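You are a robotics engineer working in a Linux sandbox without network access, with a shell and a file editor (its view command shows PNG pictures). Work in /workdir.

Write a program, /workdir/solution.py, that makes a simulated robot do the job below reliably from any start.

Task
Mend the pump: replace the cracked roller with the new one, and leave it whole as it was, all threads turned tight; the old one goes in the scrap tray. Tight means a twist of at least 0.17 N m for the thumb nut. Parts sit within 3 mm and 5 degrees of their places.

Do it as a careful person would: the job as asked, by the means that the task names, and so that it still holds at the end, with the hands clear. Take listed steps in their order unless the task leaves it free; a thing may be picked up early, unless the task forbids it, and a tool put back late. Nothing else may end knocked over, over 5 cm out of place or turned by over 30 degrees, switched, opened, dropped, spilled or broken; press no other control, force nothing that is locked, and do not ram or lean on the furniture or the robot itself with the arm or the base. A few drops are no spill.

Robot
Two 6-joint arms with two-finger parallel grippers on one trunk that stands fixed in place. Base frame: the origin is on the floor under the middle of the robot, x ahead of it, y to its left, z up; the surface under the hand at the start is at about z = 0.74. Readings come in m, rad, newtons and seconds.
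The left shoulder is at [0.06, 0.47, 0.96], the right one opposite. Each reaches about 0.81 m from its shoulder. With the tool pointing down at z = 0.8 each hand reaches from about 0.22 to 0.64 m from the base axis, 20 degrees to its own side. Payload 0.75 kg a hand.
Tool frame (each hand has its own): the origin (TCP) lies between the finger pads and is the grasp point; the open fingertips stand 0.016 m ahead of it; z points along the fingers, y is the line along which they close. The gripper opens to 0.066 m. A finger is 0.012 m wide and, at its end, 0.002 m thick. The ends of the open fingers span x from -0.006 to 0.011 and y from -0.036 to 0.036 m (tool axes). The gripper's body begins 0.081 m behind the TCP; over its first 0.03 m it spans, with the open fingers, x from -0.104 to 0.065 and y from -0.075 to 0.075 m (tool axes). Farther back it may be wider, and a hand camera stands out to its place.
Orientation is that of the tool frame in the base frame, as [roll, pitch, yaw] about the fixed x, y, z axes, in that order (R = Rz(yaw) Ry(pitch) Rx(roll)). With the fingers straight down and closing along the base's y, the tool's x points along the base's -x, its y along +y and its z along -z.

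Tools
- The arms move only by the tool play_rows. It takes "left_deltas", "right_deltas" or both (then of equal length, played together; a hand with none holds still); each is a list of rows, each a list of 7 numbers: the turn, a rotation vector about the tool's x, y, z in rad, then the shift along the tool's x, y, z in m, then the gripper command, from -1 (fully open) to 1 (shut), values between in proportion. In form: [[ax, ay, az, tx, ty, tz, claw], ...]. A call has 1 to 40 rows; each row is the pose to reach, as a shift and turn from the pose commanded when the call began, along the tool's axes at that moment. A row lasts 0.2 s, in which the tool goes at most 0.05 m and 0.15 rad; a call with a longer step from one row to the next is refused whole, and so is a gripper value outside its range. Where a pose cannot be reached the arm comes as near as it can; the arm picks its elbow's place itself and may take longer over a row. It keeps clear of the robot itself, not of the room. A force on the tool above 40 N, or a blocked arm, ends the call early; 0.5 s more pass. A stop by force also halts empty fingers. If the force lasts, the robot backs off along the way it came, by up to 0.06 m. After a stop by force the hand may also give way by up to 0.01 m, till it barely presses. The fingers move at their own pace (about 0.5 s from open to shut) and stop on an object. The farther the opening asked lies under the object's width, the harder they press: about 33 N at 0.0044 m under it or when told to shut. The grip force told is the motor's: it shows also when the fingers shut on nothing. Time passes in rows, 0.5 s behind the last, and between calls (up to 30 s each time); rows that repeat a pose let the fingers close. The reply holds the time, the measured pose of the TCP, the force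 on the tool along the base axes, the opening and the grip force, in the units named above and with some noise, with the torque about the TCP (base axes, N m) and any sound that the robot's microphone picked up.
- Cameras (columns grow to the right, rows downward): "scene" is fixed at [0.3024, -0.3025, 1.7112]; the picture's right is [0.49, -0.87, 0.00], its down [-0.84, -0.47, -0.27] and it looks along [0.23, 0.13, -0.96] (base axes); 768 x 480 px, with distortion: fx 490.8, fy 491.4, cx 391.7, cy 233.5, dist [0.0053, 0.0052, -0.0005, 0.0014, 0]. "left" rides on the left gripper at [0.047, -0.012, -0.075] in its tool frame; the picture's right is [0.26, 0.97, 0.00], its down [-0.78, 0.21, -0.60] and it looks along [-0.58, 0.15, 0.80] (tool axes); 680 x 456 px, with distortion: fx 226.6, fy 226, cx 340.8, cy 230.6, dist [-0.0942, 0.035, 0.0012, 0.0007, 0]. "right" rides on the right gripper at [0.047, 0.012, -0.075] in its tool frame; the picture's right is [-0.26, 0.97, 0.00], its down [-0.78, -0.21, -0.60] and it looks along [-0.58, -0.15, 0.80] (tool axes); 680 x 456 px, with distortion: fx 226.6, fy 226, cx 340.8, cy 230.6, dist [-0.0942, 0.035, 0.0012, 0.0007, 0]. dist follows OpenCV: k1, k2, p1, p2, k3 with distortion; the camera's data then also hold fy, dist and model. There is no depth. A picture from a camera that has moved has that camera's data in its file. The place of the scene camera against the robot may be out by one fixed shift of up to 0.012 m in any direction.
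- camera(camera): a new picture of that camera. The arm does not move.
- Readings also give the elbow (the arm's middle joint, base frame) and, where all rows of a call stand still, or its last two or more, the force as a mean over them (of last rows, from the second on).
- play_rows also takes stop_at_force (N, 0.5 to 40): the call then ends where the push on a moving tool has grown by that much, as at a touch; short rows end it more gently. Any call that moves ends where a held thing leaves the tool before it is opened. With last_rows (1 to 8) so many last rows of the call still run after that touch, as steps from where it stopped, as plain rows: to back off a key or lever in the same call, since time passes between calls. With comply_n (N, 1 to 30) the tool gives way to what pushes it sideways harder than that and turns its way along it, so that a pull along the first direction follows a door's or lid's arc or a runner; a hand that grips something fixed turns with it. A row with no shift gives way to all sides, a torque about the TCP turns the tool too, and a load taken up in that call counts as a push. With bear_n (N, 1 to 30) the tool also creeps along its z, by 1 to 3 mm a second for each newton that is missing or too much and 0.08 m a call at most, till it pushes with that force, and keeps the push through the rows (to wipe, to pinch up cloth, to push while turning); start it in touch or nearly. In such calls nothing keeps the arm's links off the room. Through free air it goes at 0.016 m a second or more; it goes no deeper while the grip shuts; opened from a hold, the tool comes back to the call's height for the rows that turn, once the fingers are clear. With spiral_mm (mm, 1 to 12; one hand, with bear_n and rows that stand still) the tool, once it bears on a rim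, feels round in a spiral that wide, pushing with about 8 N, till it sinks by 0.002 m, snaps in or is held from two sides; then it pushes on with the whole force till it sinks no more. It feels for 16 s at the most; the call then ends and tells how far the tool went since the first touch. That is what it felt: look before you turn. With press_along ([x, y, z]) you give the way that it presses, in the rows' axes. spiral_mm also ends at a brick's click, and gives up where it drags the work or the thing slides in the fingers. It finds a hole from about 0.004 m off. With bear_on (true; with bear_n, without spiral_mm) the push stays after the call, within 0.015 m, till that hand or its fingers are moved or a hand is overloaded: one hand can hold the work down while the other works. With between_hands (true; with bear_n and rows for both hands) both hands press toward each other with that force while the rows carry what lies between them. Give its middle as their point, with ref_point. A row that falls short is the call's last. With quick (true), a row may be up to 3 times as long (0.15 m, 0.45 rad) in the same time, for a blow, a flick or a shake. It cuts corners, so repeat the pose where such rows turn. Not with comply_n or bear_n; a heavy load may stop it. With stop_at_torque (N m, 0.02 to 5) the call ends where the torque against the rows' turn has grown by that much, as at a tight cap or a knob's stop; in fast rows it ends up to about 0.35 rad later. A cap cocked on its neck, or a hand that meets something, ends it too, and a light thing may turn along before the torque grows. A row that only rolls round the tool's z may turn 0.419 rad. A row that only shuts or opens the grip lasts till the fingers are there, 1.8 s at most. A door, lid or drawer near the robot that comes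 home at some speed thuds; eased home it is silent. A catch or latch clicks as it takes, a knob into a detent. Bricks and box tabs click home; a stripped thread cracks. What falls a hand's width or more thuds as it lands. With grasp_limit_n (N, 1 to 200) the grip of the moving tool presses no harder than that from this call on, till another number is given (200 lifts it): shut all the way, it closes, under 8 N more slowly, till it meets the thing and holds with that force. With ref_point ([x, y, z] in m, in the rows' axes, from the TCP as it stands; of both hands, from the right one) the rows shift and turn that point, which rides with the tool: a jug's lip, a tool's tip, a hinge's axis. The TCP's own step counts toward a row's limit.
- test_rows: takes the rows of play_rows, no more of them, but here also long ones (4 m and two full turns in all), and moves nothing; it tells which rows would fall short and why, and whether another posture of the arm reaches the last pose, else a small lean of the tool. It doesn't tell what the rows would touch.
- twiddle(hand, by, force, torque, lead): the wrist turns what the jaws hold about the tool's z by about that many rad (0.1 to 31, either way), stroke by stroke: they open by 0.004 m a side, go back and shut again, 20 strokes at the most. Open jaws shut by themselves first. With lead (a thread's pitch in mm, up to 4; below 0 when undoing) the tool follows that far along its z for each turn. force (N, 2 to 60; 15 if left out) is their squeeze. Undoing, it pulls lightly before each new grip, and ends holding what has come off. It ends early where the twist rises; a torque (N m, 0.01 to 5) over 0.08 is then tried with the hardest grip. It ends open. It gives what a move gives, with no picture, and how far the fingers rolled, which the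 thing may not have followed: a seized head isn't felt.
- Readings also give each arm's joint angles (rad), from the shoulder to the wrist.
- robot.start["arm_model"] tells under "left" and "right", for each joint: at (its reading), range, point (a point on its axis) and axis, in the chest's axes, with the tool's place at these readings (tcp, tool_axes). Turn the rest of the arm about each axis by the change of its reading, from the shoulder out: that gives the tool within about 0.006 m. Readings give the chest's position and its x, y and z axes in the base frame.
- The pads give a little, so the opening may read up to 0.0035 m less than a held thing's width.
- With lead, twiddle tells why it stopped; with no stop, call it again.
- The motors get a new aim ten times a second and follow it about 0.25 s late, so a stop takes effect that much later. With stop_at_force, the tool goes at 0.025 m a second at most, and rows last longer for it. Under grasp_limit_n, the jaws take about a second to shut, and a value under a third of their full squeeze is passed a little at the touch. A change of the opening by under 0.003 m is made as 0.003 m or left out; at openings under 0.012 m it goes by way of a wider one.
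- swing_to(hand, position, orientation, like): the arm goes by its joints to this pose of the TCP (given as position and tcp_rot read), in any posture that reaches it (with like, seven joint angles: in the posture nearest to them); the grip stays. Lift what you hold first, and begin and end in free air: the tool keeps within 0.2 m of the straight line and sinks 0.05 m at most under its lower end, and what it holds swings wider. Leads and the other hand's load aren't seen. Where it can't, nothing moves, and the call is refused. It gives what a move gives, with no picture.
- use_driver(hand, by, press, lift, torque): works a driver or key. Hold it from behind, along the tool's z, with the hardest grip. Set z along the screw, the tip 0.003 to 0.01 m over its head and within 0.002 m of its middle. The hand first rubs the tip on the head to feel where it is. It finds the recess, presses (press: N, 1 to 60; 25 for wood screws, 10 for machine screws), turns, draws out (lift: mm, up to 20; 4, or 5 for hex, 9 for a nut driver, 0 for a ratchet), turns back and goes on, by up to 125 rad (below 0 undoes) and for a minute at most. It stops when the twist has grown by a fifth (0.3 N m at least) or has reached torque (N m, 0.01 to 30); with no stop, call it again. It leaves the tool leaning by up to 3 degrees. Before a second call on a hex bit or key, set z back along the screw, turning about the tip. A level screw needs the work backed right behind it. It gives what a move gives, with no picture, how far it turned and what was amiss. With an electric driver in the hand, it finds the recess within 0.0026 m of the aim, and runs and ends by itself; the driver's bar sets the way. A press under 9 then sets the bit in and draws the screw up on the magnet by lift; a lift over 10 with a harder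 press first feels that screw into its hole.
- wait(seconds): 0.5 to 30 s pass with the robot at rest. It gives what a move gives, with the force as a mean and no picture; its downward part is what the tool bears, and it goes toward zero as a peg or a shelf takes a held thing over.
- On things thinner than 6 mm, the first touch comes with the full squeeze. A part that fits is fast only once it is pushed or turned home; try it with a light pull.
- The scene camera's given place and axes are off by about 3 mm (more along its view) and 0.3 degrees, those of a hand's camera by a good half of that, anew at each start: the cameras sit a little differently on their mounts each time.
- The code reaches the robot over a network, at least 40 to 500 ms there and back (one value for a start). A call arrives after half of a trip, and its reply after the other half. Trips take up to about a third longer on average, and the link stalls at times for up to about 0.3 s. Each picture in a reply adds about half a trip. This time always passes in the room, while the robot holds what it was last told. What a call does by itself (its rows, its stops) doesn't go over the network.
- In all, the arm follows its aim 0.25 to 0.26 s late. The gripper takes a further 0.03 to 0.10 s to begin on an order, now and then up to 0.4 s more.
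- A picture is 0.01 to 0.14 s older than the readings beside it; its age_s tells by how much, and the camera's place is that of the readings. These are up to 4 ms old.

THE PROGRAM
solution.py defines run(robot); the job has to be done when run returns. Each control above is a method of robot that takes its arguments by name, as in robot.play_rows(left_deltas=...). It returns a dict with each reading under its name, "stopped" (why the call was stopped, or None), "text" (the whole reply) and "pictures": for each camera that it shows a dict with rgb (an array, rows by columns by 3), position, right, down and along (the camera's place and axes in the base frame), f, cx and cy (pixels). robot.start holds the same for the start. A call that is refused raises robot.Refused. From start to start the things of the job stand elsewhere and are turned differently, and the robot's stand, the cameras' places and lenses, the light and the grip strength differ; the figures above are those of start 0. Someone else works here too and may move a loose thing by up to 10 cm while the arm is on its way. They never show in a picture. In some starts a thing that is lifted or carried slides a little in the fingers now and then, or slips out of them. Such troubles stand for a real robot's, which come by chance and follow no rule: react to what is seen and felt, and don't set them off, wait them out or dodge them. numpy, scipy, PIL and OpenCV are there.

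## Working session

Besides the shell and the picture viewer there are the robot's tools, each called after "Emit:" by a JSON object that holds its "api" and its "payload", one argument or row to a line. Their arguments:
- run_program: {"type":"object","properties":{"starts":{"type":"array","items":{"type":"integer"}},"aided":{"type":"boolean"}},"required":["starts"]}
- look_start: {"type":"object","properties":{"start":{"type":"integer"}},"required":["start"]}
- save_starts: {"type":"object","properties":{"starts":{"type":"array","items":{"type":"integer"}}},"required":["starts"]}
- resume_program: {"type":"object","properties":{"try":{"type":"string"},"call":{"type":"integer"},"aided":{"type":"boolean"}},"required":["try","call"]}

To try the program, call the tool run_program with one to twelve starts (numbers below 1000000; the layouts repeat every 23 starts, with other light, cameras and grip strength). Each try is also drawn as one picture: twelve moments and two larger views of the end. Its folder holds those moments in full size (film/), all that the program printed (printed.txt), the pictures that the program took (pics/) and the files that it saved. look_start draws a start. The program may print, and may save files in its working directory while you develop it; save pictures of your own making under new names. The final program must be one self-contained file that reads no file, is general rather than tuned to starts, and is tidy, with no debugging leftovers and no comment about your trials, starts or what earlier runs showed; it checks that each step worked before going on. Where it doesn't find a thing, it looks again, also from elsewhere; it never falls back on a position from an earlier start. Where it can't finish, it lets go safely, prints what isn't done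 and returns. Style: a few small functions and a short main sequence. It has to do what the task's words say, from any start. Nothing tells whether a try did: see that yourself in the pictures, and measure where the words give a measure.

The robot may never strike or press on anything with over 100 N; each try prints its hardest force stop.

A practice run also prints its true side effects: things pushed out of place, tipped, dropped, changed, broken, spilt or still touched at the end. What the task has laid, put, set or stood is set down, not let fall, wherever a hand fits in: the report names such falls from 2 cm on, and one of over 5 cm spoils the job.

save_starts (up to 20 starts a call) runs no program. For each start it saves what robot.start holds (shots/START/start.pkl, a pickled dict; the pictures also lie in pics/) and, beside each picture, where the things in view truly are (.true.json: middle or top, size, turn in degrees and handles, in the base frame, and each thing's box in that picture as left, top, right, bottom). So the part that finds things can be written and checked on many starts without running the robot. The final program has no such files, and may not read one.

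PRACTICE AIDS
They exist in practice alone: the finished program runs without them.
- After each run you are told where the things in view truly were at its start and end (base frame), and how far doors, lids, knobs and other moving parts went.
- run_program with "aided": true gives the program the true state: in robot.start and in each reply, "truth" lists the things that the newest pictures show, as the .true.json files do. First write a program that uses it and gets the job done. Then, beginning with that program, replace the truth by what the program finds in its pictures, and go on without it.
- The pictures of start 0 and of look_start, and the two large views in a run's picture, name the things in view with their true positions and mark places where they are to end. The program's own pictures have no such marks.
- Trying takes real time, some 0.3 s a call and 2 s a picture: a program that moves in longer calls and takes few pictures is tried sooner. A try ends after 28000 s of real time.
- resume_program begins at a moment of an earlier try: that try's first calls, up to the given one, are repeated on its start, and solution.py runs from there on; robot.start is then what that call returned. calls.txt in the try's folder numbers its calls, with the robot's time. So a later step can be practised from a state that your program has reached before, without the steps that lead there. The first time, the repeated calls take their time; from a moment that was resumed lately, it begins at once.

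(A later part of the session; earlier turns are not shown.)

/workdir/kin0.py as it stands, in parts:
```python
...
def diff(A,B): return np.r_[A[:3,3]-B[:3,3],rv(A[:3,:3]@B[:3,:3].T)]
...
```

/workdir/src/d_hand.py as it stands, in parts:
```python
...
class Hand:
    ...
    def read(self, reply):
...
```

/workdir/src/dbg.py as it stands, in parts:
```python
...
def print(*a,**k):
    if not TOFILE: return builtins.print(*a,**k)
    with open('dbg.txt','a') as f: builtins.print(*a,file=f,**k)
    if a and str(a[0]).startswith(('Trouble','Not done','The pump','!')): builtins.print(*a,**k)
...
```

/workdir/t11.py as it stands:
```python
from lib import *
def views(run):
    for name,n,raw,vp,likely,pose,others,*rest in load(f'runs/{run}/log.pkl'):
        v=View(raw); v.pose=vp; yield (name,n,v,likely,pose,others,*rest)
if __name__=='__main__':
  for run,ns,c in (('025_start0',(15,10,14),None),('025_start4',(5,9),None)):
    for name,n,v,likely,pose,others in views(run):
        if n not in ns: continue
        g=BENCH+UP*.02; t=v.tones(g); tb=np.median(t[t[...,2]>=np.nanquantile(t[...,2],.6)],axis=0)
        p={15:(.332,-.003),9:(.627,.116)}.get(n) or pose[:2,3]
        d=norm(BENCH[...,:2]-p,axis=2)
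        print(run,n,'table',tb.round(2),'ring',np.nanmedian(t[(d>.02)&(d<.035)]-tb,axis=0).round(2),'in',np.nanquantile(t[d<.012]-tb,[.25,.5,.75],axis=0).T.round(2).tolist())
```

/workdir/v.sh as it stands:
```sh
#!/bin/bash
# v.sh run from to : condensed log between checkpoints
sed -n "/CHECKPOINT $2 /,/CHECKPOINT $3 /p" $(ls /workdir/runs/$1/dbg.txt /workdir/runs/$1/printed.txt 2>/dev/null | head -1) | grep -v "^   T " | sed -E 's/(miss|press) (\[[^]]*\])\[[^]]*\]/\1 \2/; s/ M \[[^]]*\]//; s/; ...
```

View /workdir/v/m.png

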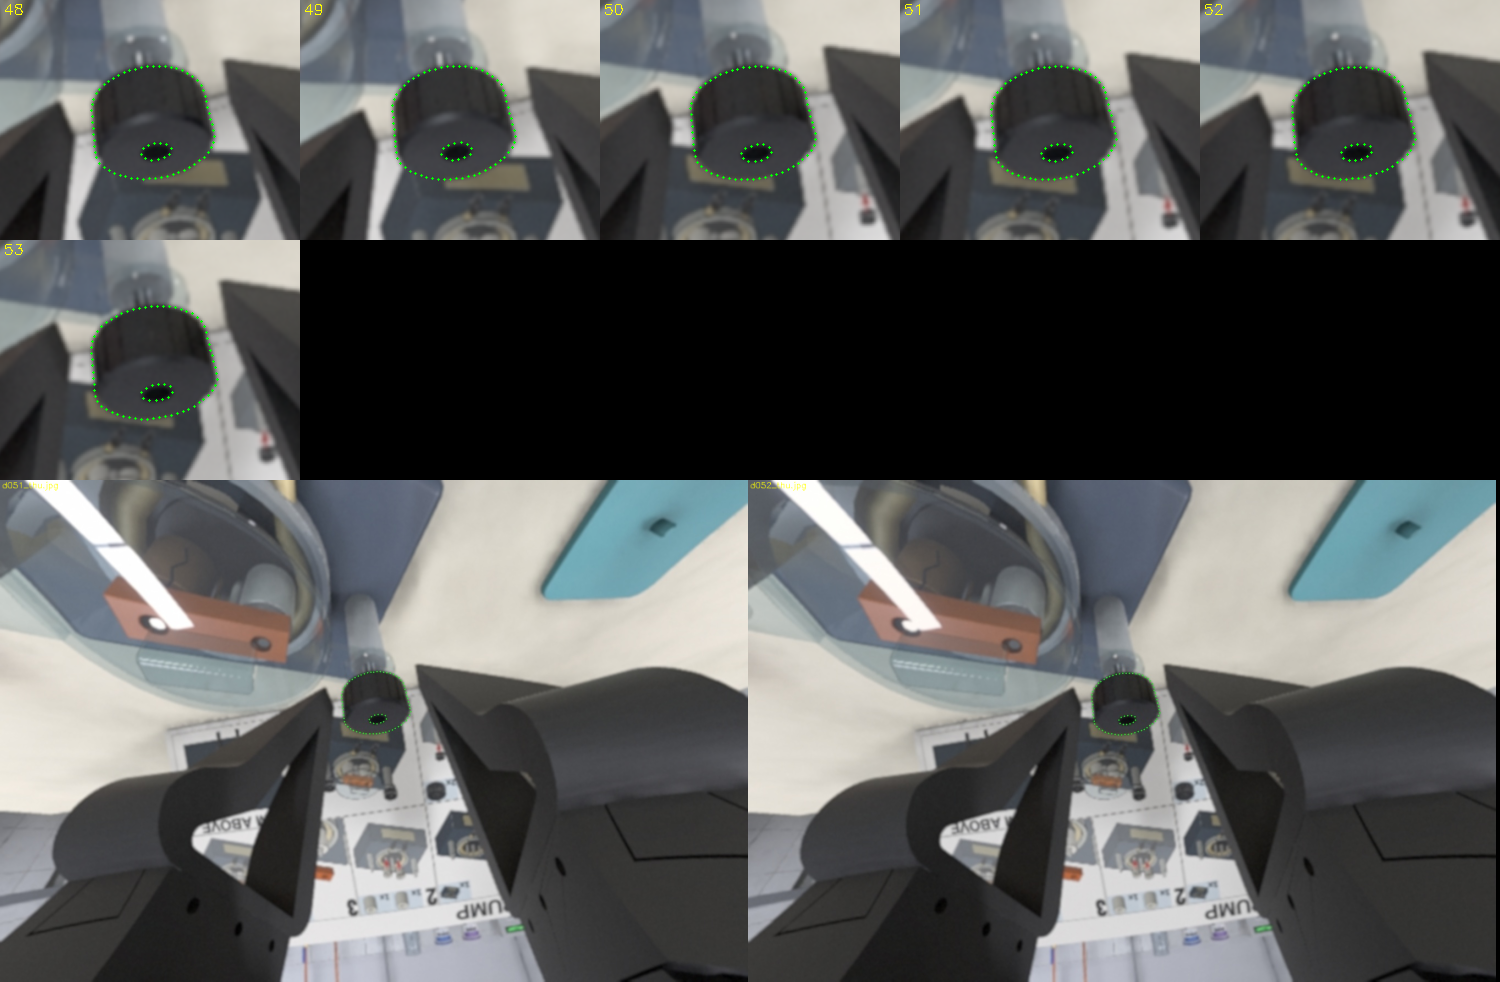

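```bash
cd /workdir && python - <<'E'
import cv2,numpy as np
a=cv2.imread('runs/037_start232/film/09_376s.png');b=cv2.imread('runs/037_start232/d055_thu.jpg'); b=cv2.resize(b,None,fx=.55,fy=.55); a=cv2.resize(a,None,fx=b.shape[0]/a.shape[0],fy=b.shape[0]/a.shape[0])
cv2.imwrite('v/m.png',np.hstack([a,b]))
from t11 import *
for name,n,v,likely,pose,others,tr,pump in views('037_start232'):
    if n in (54,55,56): print(n,[(o['name'],o['centre'],o['yaw'],o['tilt']) for o in tr if 'nut' in o['name'] or 'hous' in o['name']])
E
ls runs/037_start232 | grep -E "^d0(5[4-9]|6)" | tr '\n' ' '
```

```text
55 [('dosing pump housing', [0.503, -0.102, 0.801], -115.0, 0), ('thumb nut', [0.525, -0.067, 0.864], 128.0, 90), ('thumb nut', [0.483, -0.16, 0.86], -115.0, 0)]
56 [('dosing pump housing', [0.503, -0.102, 0.801], -115.0, 0), ('thumb nut', [0.525, -0.067, 0.864], 128.0, 90), ('thumb nut', [0.483, -0.16, 0.86], -115.0, 0)]
d054_sight.jpg d055_thu.jpg d056_find.jpg d057_find.jpg d058_find.jpg d059_find.jpg d060_find.jpg d061_sight.jpg d062_thu.jpg d063_find.jpg d064_find.jpg d065_find.jpg d066_find.jpg d067_thu.jpg 
```

View /workdir/v/m.png

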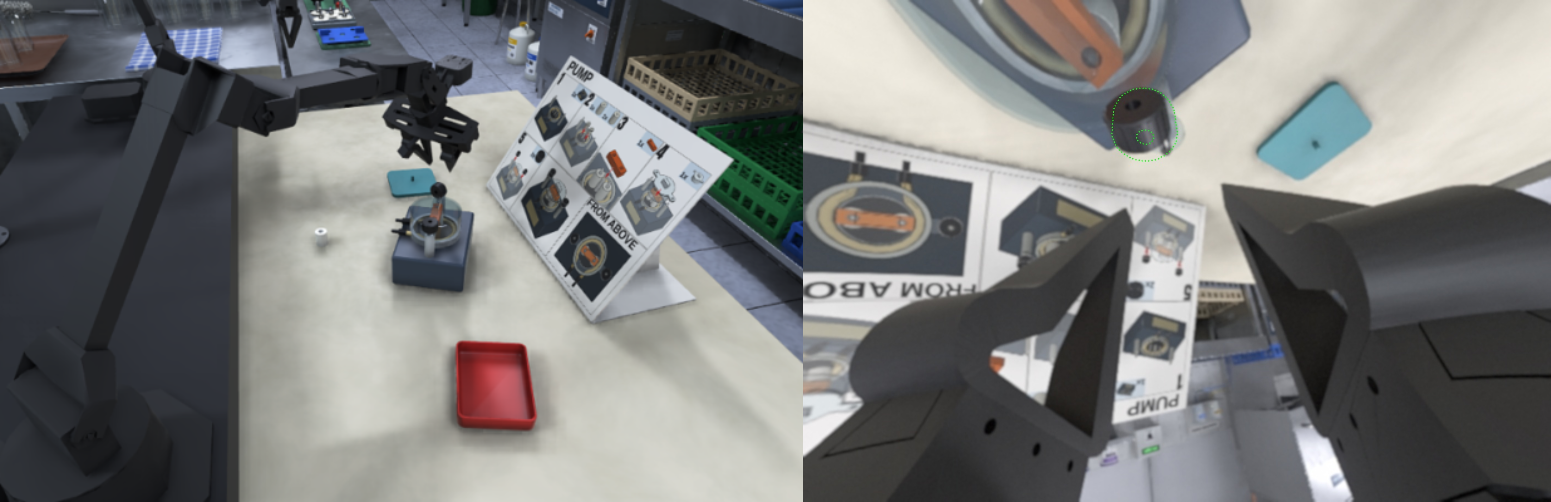

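```bash
cd /workdir && cat > t23.py <<'E'
import re,glob,sys,os,numpy as np
for run in sorted(glob.glob(sys.argv[1])):
    f=run+'/dbg.txt' if os.path.exists(run+'/dbg.txt') else run+'/printed.txt'
    for sec in open(f).read().split('== CHECKPOINT')[2:4]:
        S=[(float(a),float(b)) for a,b in re.findall(r'stroke (-[\d.]+) .*\n\[\([\d.]+, (-?[\d.]+)\)',sec)]
        if len(S)<5: continue
        cmd=np.degrees([-2*s for s,_ in S])[:-1]; d=np.diff([y for _,y in S]); e=(d-cmd+180)%360-180
        tot=np.cumsum(cmd+e); k=np.searchsorted(tot,2160)
        print(run[5:],'sweep',S[2][0],'n',k,'err at free',round(e[:k].sum()),'first',round(e[0]),'mean',e[1:k].mean().round(1),'sd',e[1:k].std().round(1),'after',e[k:].round())
E
python t23.py 'runs/03[3-7]*' | sort -k3 -n
```

```text
035_start118 sweep -2.8 n 9 err at free -19 first 0 mean -2.4 sd 1.8 after [-0.]
035_start134 sweep -2.8 n 8 err at free -14 first 0 mean -2.1 sd 2.2 after [-0. -0.]
035_start134 sweep -2.8 n 9 err at free -24 first -2 mean -2.8 sd 2.9 after [-0.]
036_start122 sweep -2.8 n 9 err at free -30 first -1 mean -3.7 sd 2.5 after [-0.]
036_start129 sweep -2.8 n 9 err at free -19 first 0 mean -2.4 sd 1.9 after [1.]
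036_start130 sweep -2.8 n 8 err at free -11 first -2 mean -1.3 sd 0.9 after [-0. -0.]
036_start130 sweep -2.8 n 9 err at free -51 first -4 mean -5.9 sd 2.2 after [-2.]
036_start133 sweep -2.8 n 8 err at free -12 first -1 mean -1.6 sd 1.3 after [-0.  2.]
036_start133 sweep -2.8 n 8 err at free -9 first 0 mean -1.3 sd 2.7 after [-0.  4.]
036_start136 sweep -2.8 n 8 err at free -10 first -1 mean -1.3 sd 0.5 after [-0. -0.]
036_start137 sweep -2.8 n 8 err at free -11 first 0 mean -1.6 sd 0.7 after [-0. -0.]
037_start230 sweep -2.8 n 8 err at free -8 first -1 mean -1.1 sd 0.8 after [-0.  1.]
037_start231 sweep -2.8 n 8 err at free -6 first -1 mean -0.8 sd 1.6 after [ 1. -0.]
037_start231 sweep -2.8 n 9 err at free -33 first -3 mean -3.8 sd 2.9 after [-0.]
037_start234 sweep -2.8 n 9 err at free -34 first -2 mean -4.1 sd 2.9 after [-1.]
037_start234 sweep -2.8 n 9 err at free -44 first -2 mean -5.3 sd 2.0 after [-2.]
037_start235 sweep -2.8 n 9 err at free -29 first 0 mean -3.7 sd 2.0 after [-0.]
037_start236 sweep -2.8 n 8 err at free -6 first -1 mean -0.8 sd 0.2 after [-1. -1.]
037_start238 sweep -2.8 n 8 err at free -12 first -1 mean -1.6 sd 1.8 after [ 1. -1.]
037_start239 sweep -2.8 n 8 err at free -17 first 0 mean -2.5 sd 2.0 after [ 3. -0.]
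037_start239 sweep -2.8 n 8 err at free 1 first 0 mean 0.1 sd 3.3 after [-0.  1.]
037_start240 sweep -2.8 n 8 err at free -15 first -1 mean -2.1 sd 2.4 after [-0. -2.]
037_start240 sweep -2.8 n 9 err at free -24 first -1 mean -2.9 sd 2.6 after [-1.]
037_start241 sweep -2.8 n 8 err at free -3 first -1 mean -0.3 sd 2.3 after [-0. -0.]
037_start242 sweep -2.8 n 8 err at free -8 first 0 mean -1.2 sd 0.4 after [2. 1.]
037_start243 sweep -2.8 n 9 err at free -35 first -1 mean -4.3 sd 3.3 after [-2.]
037_start243 sweep -0.98 n 20 err at free -7 first 0 mean -0.4 sd 2.1 after [ 2. -0.]
037_start238 sweep -0.85 n 23 err at free -12 first 0 mean -0.6 sd 2.5 after [ 1. -0.]
036_start129 sweep -0.83 n 23 err at free -21 first -7 mean -0.6 sd 1.6 after [1. 1.]
036_start136 sweep -0.8 n 24 err at free -15 first -3 mean -0.5 sd 2.2 after [-6. -0.]
037_start235 sweep -0.78 n 24 err at free 14 first 1 mean 0.6 sd 1.2 after [-2. -0.]
037_start230 sweep -0.76 n 25 err at free 6 first 1 mean 0.2 sd 1.8 after [-0.  2.]
037_start236 sweep -0.76 n 25 err at free 6 first -1 mean 0.3 sd 2.3 after [-1. -4.]
036_start122 sweep -0.74 n 25 err at free 30 first 0 mean 1.2 sd 2.7 after [-3. -3.  2.]
037_start232 sweep -0.74 n 26 err at free 16 first -5 mean 0.8 sd 3.4 after [5. 1.]
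037_start241 sweep -0.74 n 26 err at free 5 first 0 mean 0.2 sd 2.4 after [ -2.   5. -32. -44. -65.]
035_start118 sweep -0.73 n 26 err at free 25 first 15 mean 0.4 sd 1.8 after [-1.  1.]
036_start137 sweep -0.73 n 26 err at free 1 first 1 mean 0.0 sd 2.2 after [-3. -0.]
037_start242 sweep -0.69 n 27 err at free 8 first 1 mean 0.3 sd 2.8 after [1. 5.]
```

```bash
cd /workdir && ./v.sh 037_start241 2 3 | cut -c1-170 | sed -E "s/ measure thumb nut/ M/; s/ gf [0-9.]*//; s/\['stops.*//" | tail -40; ./v.sh 037_start242 4 5 | cut -c1-170
```

```text
 M [0.1 -0.6 -0. ][0. -0. -0.] 0.92 [2. -0.6 2.8]
stroke -0.55 twist -0.06 t 303.4 p [537.3 -55.2 862.9] op 0.0238 F [3.9 2.8 -0.6]
[(0.866, 164.0)]
 M [-0.2 0.2 0.2][-0. -0.1 0.1] 1.0 [0.2 1.2 -1.6]
stroke -0.55 twist -0.09 t 309.4 p [537.3 -54.2 868.3] op 0.0241 F [-13.2 -8.8 1.2]
[(0.866, -134.0)]
 M [-0. 0.2 0.1][-0. -0. -0.] 0.86 [1.6 0.7 4.1] [1.6 0.7 4.1] [-0.8 -1.3 0.3]
stroke -0.55 twist 0.02 t 317.0 p [538. -51.6 867.2] op 0.0241 F [-10.4 -8. -1.2]
[(0.866, -73.0)]
 M [0.1 0.1 -0.1][-0. -0. -0.1] 0.93 [2.1 -2. 0.7] [2.1 -2. 0.7] [0.1 0.3 0.9]
stroke -0.55 twist -0.02 t 324.6 p [537.1 -53.8 867.8] op 0.0239 F [-4.6 -3.5 -2.1]
[(0.866, -5.0)]
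 sight [3.6 -2.9 -0.1][0. 0.1 -2. ] 0.93 chi 37
 M [-1.5 0. 1. ][0. -0.1 0.1] 1.0
 sight [0.4 -0.9 -0.1][-0. 0. -0.9] 0.94 chi 4 [0.7 -0.2 -22.5] [0.3 0.2 -2.2]
gripped t 338.5 p [538.8 -53. 869.8] op 0.0234 F [1.7 1.2 0.9]
Trouble: stopped in row 5 (right hand): the force on the tool passed its limit at 40 N (the readings are from after the stop).
trouble t 340.0 p [536.9 -54.4 879.8] op 0.0234 F [-13.9 -13.8 -0.3] 
 find pump 3 0.86 [505.1 -102.7 746.1][-0.1 0.1 59.4]
PUMP [505.1 -102.7 740. ][0. 0. 59.4]
 sight [-3. 2.7 -0. ][0. 0. 1.9] 0.9 chi 36 [3.9 -0.7 -24.3] [-1.7 -3.7 -6. ] [-0.9 -0.1 3.7] [2.5 1. 5.4] [1.7 2. 7. ] [0. 0.6 -5.7] [-1.1 -1.7 -8.4] [1.7 1.4 0.7]
 M [-1. -1.1 0.3][0. -0.1 -0. ] 1.0 [-1. -0.3 0.4]
stroke -0.40 twist -0.28 t 374.8 p [536.8 -51.8 866.1] op 0.0236 F [13.7 12.4 3.4] 
[(0.866, 26.0)]
 M [-0.3 -0. -0. ][-0. -0.1 -0.1] 0.99 [1.2 2.2 0. ]
stroke -0.55 twist 0.08 t 381.1 p [535.1 -59.1 866.4] op 0.0203 F [-7.7 -8.1 -0.3] 
[(0.866, 28.0)]
 M [-0.3 0.2 -0.2][-0. -0.1 0.1] 0.96 [2.1 -0.3 3. ]
stroke -0.55 twist -0.02 t 387.2 p [536.1 -54. 864.8] op 0.0239 F [-4.7 -4.5 -3.2] 
[(0.866, 26.0)]
 sight [-0.4 0.9 0.2][-0. -0.1 0.6] 0.89 chi 3
 M [-0.4 -0.7 1.1][0. -0. -0.] 1.0
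 sight [-0.1 -0.4 -0.4][-0.1 0. 0.2] 0.94 chi 0 [0.1 1.4 -20. ] [-1.5 -0.2 -4.1] [0.7 -1. 0.4] [1.5 2.3 3.1] [1.4 0.9 3.5] [0.7 0.3 1.9]
gripped t 406.9 p [535.6 -50.6 866.2] op 0.0238 F [16. 14.5 0.8] 
 M [-0.7 -0.5 1.6][0. -0. -0.1] 1.0
 M [-0.1 -0. 0.1][0. 0.1 -0.1] 1.0
down t 418.1 p [356.1 -267.2 749.2] op 0.0238 F [-1. -1.4 1.4] 
[6. 2.9 1.7][1. -1.4 -0. ]
 M [-0.2 3.7 0.2][-0.1 0. -0.1] 1.0
== CHECKPOINT 3 call 211 t 421.4

== CHECKPOINT 4 call 216 t 529.2
 sight [0.2 0.1 0. ][-0.1 0. 0. ] 0.98 chi 0 [0.1 0.5 -21.1] [0.4 0.6 0. ]
gripped t 541.0 p [530.4 -107. 857.4] op 0.0116 F [-7.3 -5.8 0.1] gf 33.0
Trouble: the cover does not come free.
trouble t 543.6 p [527.8 -108.1 873.1] op 0.0112 F [21.4 18.6 0.8] gf 32.9
 find pump 3 0.95 [527.8 -106.4 741. ][-0.1 -0. 65.2]
PUMP [527.8 -106.4 740. ][0. 0. 65.2]
 sight [-1.8 0.9 0. ][-0.1 0.1 1.7] 0.98 chi 25 [1.8 -1.3 -26.5] [-0. -0.1 1.2]
gripped t 571.2 p [528.3 -105.8 856.4] op 0.0118 F [12.8 11.6 4.4] gf 33.2
 measure cover [1.7 -0.6 0.5][-0.2 -0.7 -1.4] 0.64
 measure cover [-0.1 -0.1 0.3][-0.5 -0.6 0.4] 0.78
down t 583.8 p [289.8 -95.9 782.5] op 0.0112 F [-1.3 -1. 0.8] gf 32.9
[0.4 3.5 1.8][0.3 -0.8 0.1]
 measure cover [-1.2 -2.3 -1.9][-0.4 0.3 0.3] 0.81
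== CHECKPOINT 5 call 240 t 587.8
```

```bash
cd /workdir && wc -l src/* && cat src/d_hand.py
```

```text
   88 src/a_geom.py
   64 src/b_shapes.py
  194 src/c_vision.py
  216 src/d_hand.py
   60 src/dbg.py
  472 src/e_job.py
   15 src/z_run.py
 1109 total
# ---------------------------------------------------------------- the arms

class Hand:
    """One arm. Its pose is that of the fingertips, with the errors of the readings learnt from views of the pump."""

    JOINTS = [0, 1, 3, 4, 5, 6]
    TIPS = shift(z=0.013)  # from the TCP
    WRIST, REACH = 0.213, 0.65  # the fingertips' distance from the wrist, and from the shoulder without much lean

    def __init__(self, robot, side):
        self.robot, self.side, self.sign = robot, side, 1 if side == "left" else -1
        model, chest = robot.start["arm_model"][side], np.array(robot.start["chest position"])
        self.zero, self.limits, points, axes = (np.array(model[key])[self.JOINTS] for key in ("at", "range", "point", "axis"))
        self.points, self.axes = points + chest, unit(axes)
        self.tool = frame(Rotation.from_matrix(np.transpose(model["tool_axes"])).as_matrix(), model["tcp"] + chest) @ self.TIPS
        self.errors = np.zeros(18)  # of the base, the joints and the tool
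        self.doubt = np.diag(np.square([.012, .012, .002, .003, .003, .015] + [.01, .005, .007, .03, .03, .03]
                                       + [.001] * 3 + [.004] * 3))
        self.lag = np.array([[-.002, -.045, -.010, -.0015, -.0025, -.003], [.003, -.006, -.004, .0025, .004, .004]])
        self.read(robot.start)
        self.aim, self.width = self.chain(self.q)[0], OPEN
        self.mount = inv(self.aim) @ View(robot.start["pictures"][side]).pose
        self.calibrated, self.stance = False, None

    def chain(self, q):
        """Pose and Jacobian at these joint angles, as the robot reckons them."""
        pose, axes, points = np.eye(4), [], []
        for axis, point, spin in zip(self.axes, self.points, rot(self.axes * (q - self.zero)[:, None])):
            axes.append(pose[:3, :3] @ axis)
            points.append(apply(pose, point))
            pose = pose @ frame(spin, point - spin @ point)
        pose = pose @ self.tool
        return pose, np.c_[np.cross(axes, pose[:3, 3] - np.array(points)), axes].T

    def true_chain(self, q):
        pose, jacobian = self.chain(q + self.errors[6:12])
        return moved(np.eye(4), self.errors[:6]) @ pose @ moved(np.eye(4), self.errors[12:]), jacobian

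    def solve(self, chain, pose, q, joints=1, axes=1):
        for _ in range(40):
            reached, jacobian = chain(q)
            jacobian = (jacobian.T * axes).T * joints
            step = np.linalg.solve(jacobian.T @ jacobian + 1e-6 * np.eye(6), jacobian.T @ gap(pose, reached))
            q = np.clip(q + step / max(1, abs(step).max() / 0.3), self.limits[:, 0] + 0.02, self.limits[:, 1] - 0.02)
            if abs(step).max() < 1e-5:
                break
        return q

    def angles(self, pose):
        heading = self.heading(pose)
        roll = wrap(heading - bearing(pose[:, 1]) + np.pi / 2)
        return self.solve(self.true_chain, pose, np.array([-self.sign * heading, 0.4, 1.4, 0, 1.2, -self.sign * roll]))

    def offset(self, q, way, yaw=0.0):
        """Joint angles a little way from q. Waist and elbow stay put, as they are too coarse for fine work."""
        pose = moved(self.true_chain(q)[0], np.r_[way, 0, 0, yaw])
        return self.solve(self.true_chain, pose, q, [0, 1, 0, 1, 1, 1], [1, 1, 1, 0, 0, 1])

    @property
    def pose(self):
        return self.true_chain(self.q)[0]

    @property
    def shoulder(self):
        return moved(np.eye(4), self.errors[:6]) @ shift(*self.points[1])

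    def heading(self, pose):
        return bearing((pose - self.shoulder)[:, 3])

    def leaned(self, pose):
        """The pose, leaned as far as the arm needs to reach it with a bent elbow."""
        for _ in range(100):
            back = self.shoulder[:3, 3] - apply(pose, -UP * self.WRIST)
            if norm(back) < 0.565 + 0.045 * min(tilt(pose), 0.5):
                break
            pose = moved(pose, np.r_[0, 0, 0, 0.01 * unit(np.cross(back, pose[:3, 2]))])
        return pose

    def learn(self, pose, spread):
        """Kalman step on the reading errors, from a pose that the camera measured. False if it is past belief."""
        reckoned, jacobian = self.true_chain(self.q)
        effect = np.c_[carry(frame(place=-reckoned[:3, 3])), jacobian, carry(frame(reckoned[:3, :3]))]
        creep = np.r_[pose[1, 3], -pose[0, 3], 0, 0, 0, 1, np.zeros(12)] * 0.005  # the pump may have turned a little
        self.doubt += np.outer(creep, creep) + np.diag(np.square([6e-4, 6e-4, 2e-4, 0, 0, 0] + [5e-4] * 3 + [2e-3] * 3 + [0] * 6))
        miss, weight = gap(pose, reckoned), inv(effect @ self.doubt @ effect.T + spread)
        print('chi', int(miss @ weight @ miss))  # DBG
        if miss @ weight @ miss > 80:
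            return False
        gain = self.doubt @ effect.T @ weight
        self.errors += gain @ miss
        self.doubt -= gain @ effect @ self.doubt
        return True

    def read(self, reply):
        get = lambda name: np.array(reply[f"{self.side}_{name}"])
        told = frame(Rotation.from_euler("xyz", get("tcp_rot")).as_matrix(), get("position")) @ self.TIPS
        q = get("joint angles")[self.JOINTS]
        pose, jacobian = self.chain(q)
        weighted = jacobian.T * [100, 100, 100, 1, 1, 1]
        self.q = q + np.linalg.solve(weighted @ jacobian + np.eye(6), weighted @ gap(told, pose))
        self.opening, self.twist = float(get("opening")), get("moment") @ (UP - told[:3, 2]) / 2
        self.reply, self.force, self.moment = reply, get("ft_force"), get("moment")  # DBG

    def look(self):
        view = View(self.robot.camera(camera=self.side)["pictures"][self.side])
        view.pose = self.pose @ self.mount
        return view

    def fingers(self):
        return placed(finger_shape(self.opening), self.pose, used=False)

    def see_fingers(self):
        """Find out where the camera sits against the fingertips."""
        view, shape = self.look(), finger_shape(self.opening)
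        pose, quality, _ = view.fit(shape, view.search(shape, self.pose, [], 0.006, 0.001), [], [0.005] * 3 + [1e-4] * 3)
        print(self.side, 'fingers', mm(gap(inv(self.pose) @ pose, shift())), round(quality, 2)); show(view, placed(shape, pose), 'fingers')  # DBG
        if quality > 0.5:
            self.mount = inv(pose) @ view.pose

    def swing(self, pose):
        """Go to a pose that is told in full, so that the aim is known from here on."""
        tcp = pose @ inv(self.TIPS)
        angles = Rotation.from_matrix(tcp[:3, :3]).as_euler("xyz")
        self.read(self.robot.swing_to(hand=self.side, position=tcp[:3, 3].tolist(), orientation=angles.tolist()))
        self.aim = pose

    def play(self, rows, **options):
        """Play rows of turn, shift and opening."""
        rows = np.array(rows, float)
        self.aim = self.aim @ inv(self.TIPS) @ frame(rot(rows[-1, :3]), rows[-1, 3:6]) @ self.TIPS
        self.width, rows[:, 6] = rows[-1, 6], 1 - 2 * rows[:, 6] / OPEN
        reply = self.robot.play_rows(**{f"{self.side}_deltas": rows.tolist()}, **options)
        self.read(reply)
        if reply["stopped"] or "out of reach" in reply["text"]:
            self.aim = self.chain(self.q)[0]
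            raise Trouble(reply["stopped"] or "the place is out of reach")

    def rows_needed(self, start, end, metres, radians):
        pace = np.array([self.chain(q)[1] @ (end - start) for q in np.linspace(start, end, 3)])
        return int(max(norm(pace[:, :3], axis=1).max() / metres, norm(pace[:, 3:], axis=1).max() / radians)) + 1

    def go(self, *stations, speed=0.12, free=True, haste=1, **options):
        """Go through joint angles. Each joint's aim leads by what its friction holds back, which is learnt in free air."""
        q, aims = self.q, [self.solve(self.chain, self.aim, self.q)]
        lead = aims[0] - q
        for station in stations:
            way, count = station - q, self.rows_needed(q, station, 0.2 * speed, 0.1 * haste)
            for _ in range(count):
                q = q + way / count
                lead += (np.where(way > 0, self.lag[1], self.lag[0]) - lead) * np.minimum(abs(way) / count / 0.002, 1)
                aims += list(np.linspace(aims[-1], q + lead, self.rows_needed(aims[-1], q + lead, 0.045, 0.14 * haste) + 1)[1:])
        lead[1] = self.lag[:, 1].mean()  # else the shoulder creeps on
        aims = [self.chain(aim)[0] for aim in aims + [aims[-1], aims[-1], q + lead]]
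        for first in range(0, len(aims), 40):
            steps = [self.TIPS @ inv(self.aim) @ aim @ inv(self.TIPS) for aim in aims[first:first + 40]]
            self.play([[*rotvec(step), *step[:3, 3], self.width] for step in steps], quick=haste > 1, **options)
        MOVES.append((self.side, q, way, lead, self.q, free, speed))  # DBG
        if free and abs(way[1]) > 0.002:
            self.lag[int(way[1] > 0), 1] += np.clip(0.6 * (q - self.q)[1], -0.008, 0.008)

    def slide(self, way, yaw=0.0, free=True):
        self.go(self.offset(self.q, way, yaw), speed=0.04, free=free)

    def settle(self, pose, tolerance, height_tolerance=0.0025):
        """Close in on a pose near by, urging the joints on where they stick, and growing less choosy."""
        miss, urge = gap(pose, self.pose), 0
        for allowed in tolerance + 0.0002 * np.arange(-3, 7).clip(0) ** 2:
            print('    miss', mm(miss))  # DBG
            way = miss[:3] * [1, 1, abs(miss[2]) > height_tolerance]
            if norm(way) < allowed and abs(miss[5]) < 12 * allowed:
                return
            self.slide(way + urge * unit(way), miss[5])
            before, miss = miss, gap(pose, self.pose)
            urge = urge + 0.0006 if norm((miss - before)[:3]) < 0.0003 else 0
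        raise Trouble("something is in the fingers' way")

    def above(self, pose):
        return self.angles(self.leaned(shift(z=TRAVEL - pose[2, 3]) @ pose))

    def hover(self, pose, height=0.025):
        """Travel to a place from which the shoulder can lower the tool to this pose."""
        q = self.angles(self.leaned(pose))
        self.go(self.above(self.pose), self.above(pose), self.offset(q, UP * (height + 0.02)), self.offset(q, UP * height))

    def rise(self):
        self.go(self.above(self.pose))
        self.swing(self.aim)

    def park(self):
        if self.pose[2, 3] < TRAVEL - 0.01:
            self.go(self.above(self.pose))
        self.swing(shift(0.33, 0.48 * self.sign, 0.96) @ downward(0))

    def grip(self, width):
        self.play([[0] * 6 + [width]] * 2, grasp_limit_n=HARD)

    def take_stance(self):
        """Get ready to turn an upright thing. Gives how far the hand can turn either way.

        A hand that is nearly upright just rolls its wrist. One that leans has to swing round the thing, and leans more for that."""
        lean = tilt(self.pose)
        self.stance = None if lean < 0.12 else self.pose @ turn(y=-0.12)
        return 2.8 if self.stance is None else np.arccos(lean / (lean + 0.12))

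    def wind(self, place, angle, width, force=HARD):
        """Set the fingers' opening, then turn about a place to this angle, clockwise from the stance."""
        if self.stance is None:
            by = angle + self.sign * self.solve(self.chain, self.aim, self.q)[5]
            self.play([[0, 0, step, 0, 0, 0, width] for step in np.linspace(0, by, int(abs(by) / 0.41) + 2)], grasp_limit_n=force)
        else:
            now, self.width = wrap(bearing(self.stance[:, 1]) - bearing(self.pose[:, 1])), width
            steps = np.linspace(now, angle, int(abs(angle - now) / 0.27) + 2)[1:]
            stations = [self.angles(frame(rot(-UP * step) @ self.stance[:3, :3], place)) for step in steps]
            self.go(*stations, free=width > 0, haste=3, grasp_limit_n=force)
```

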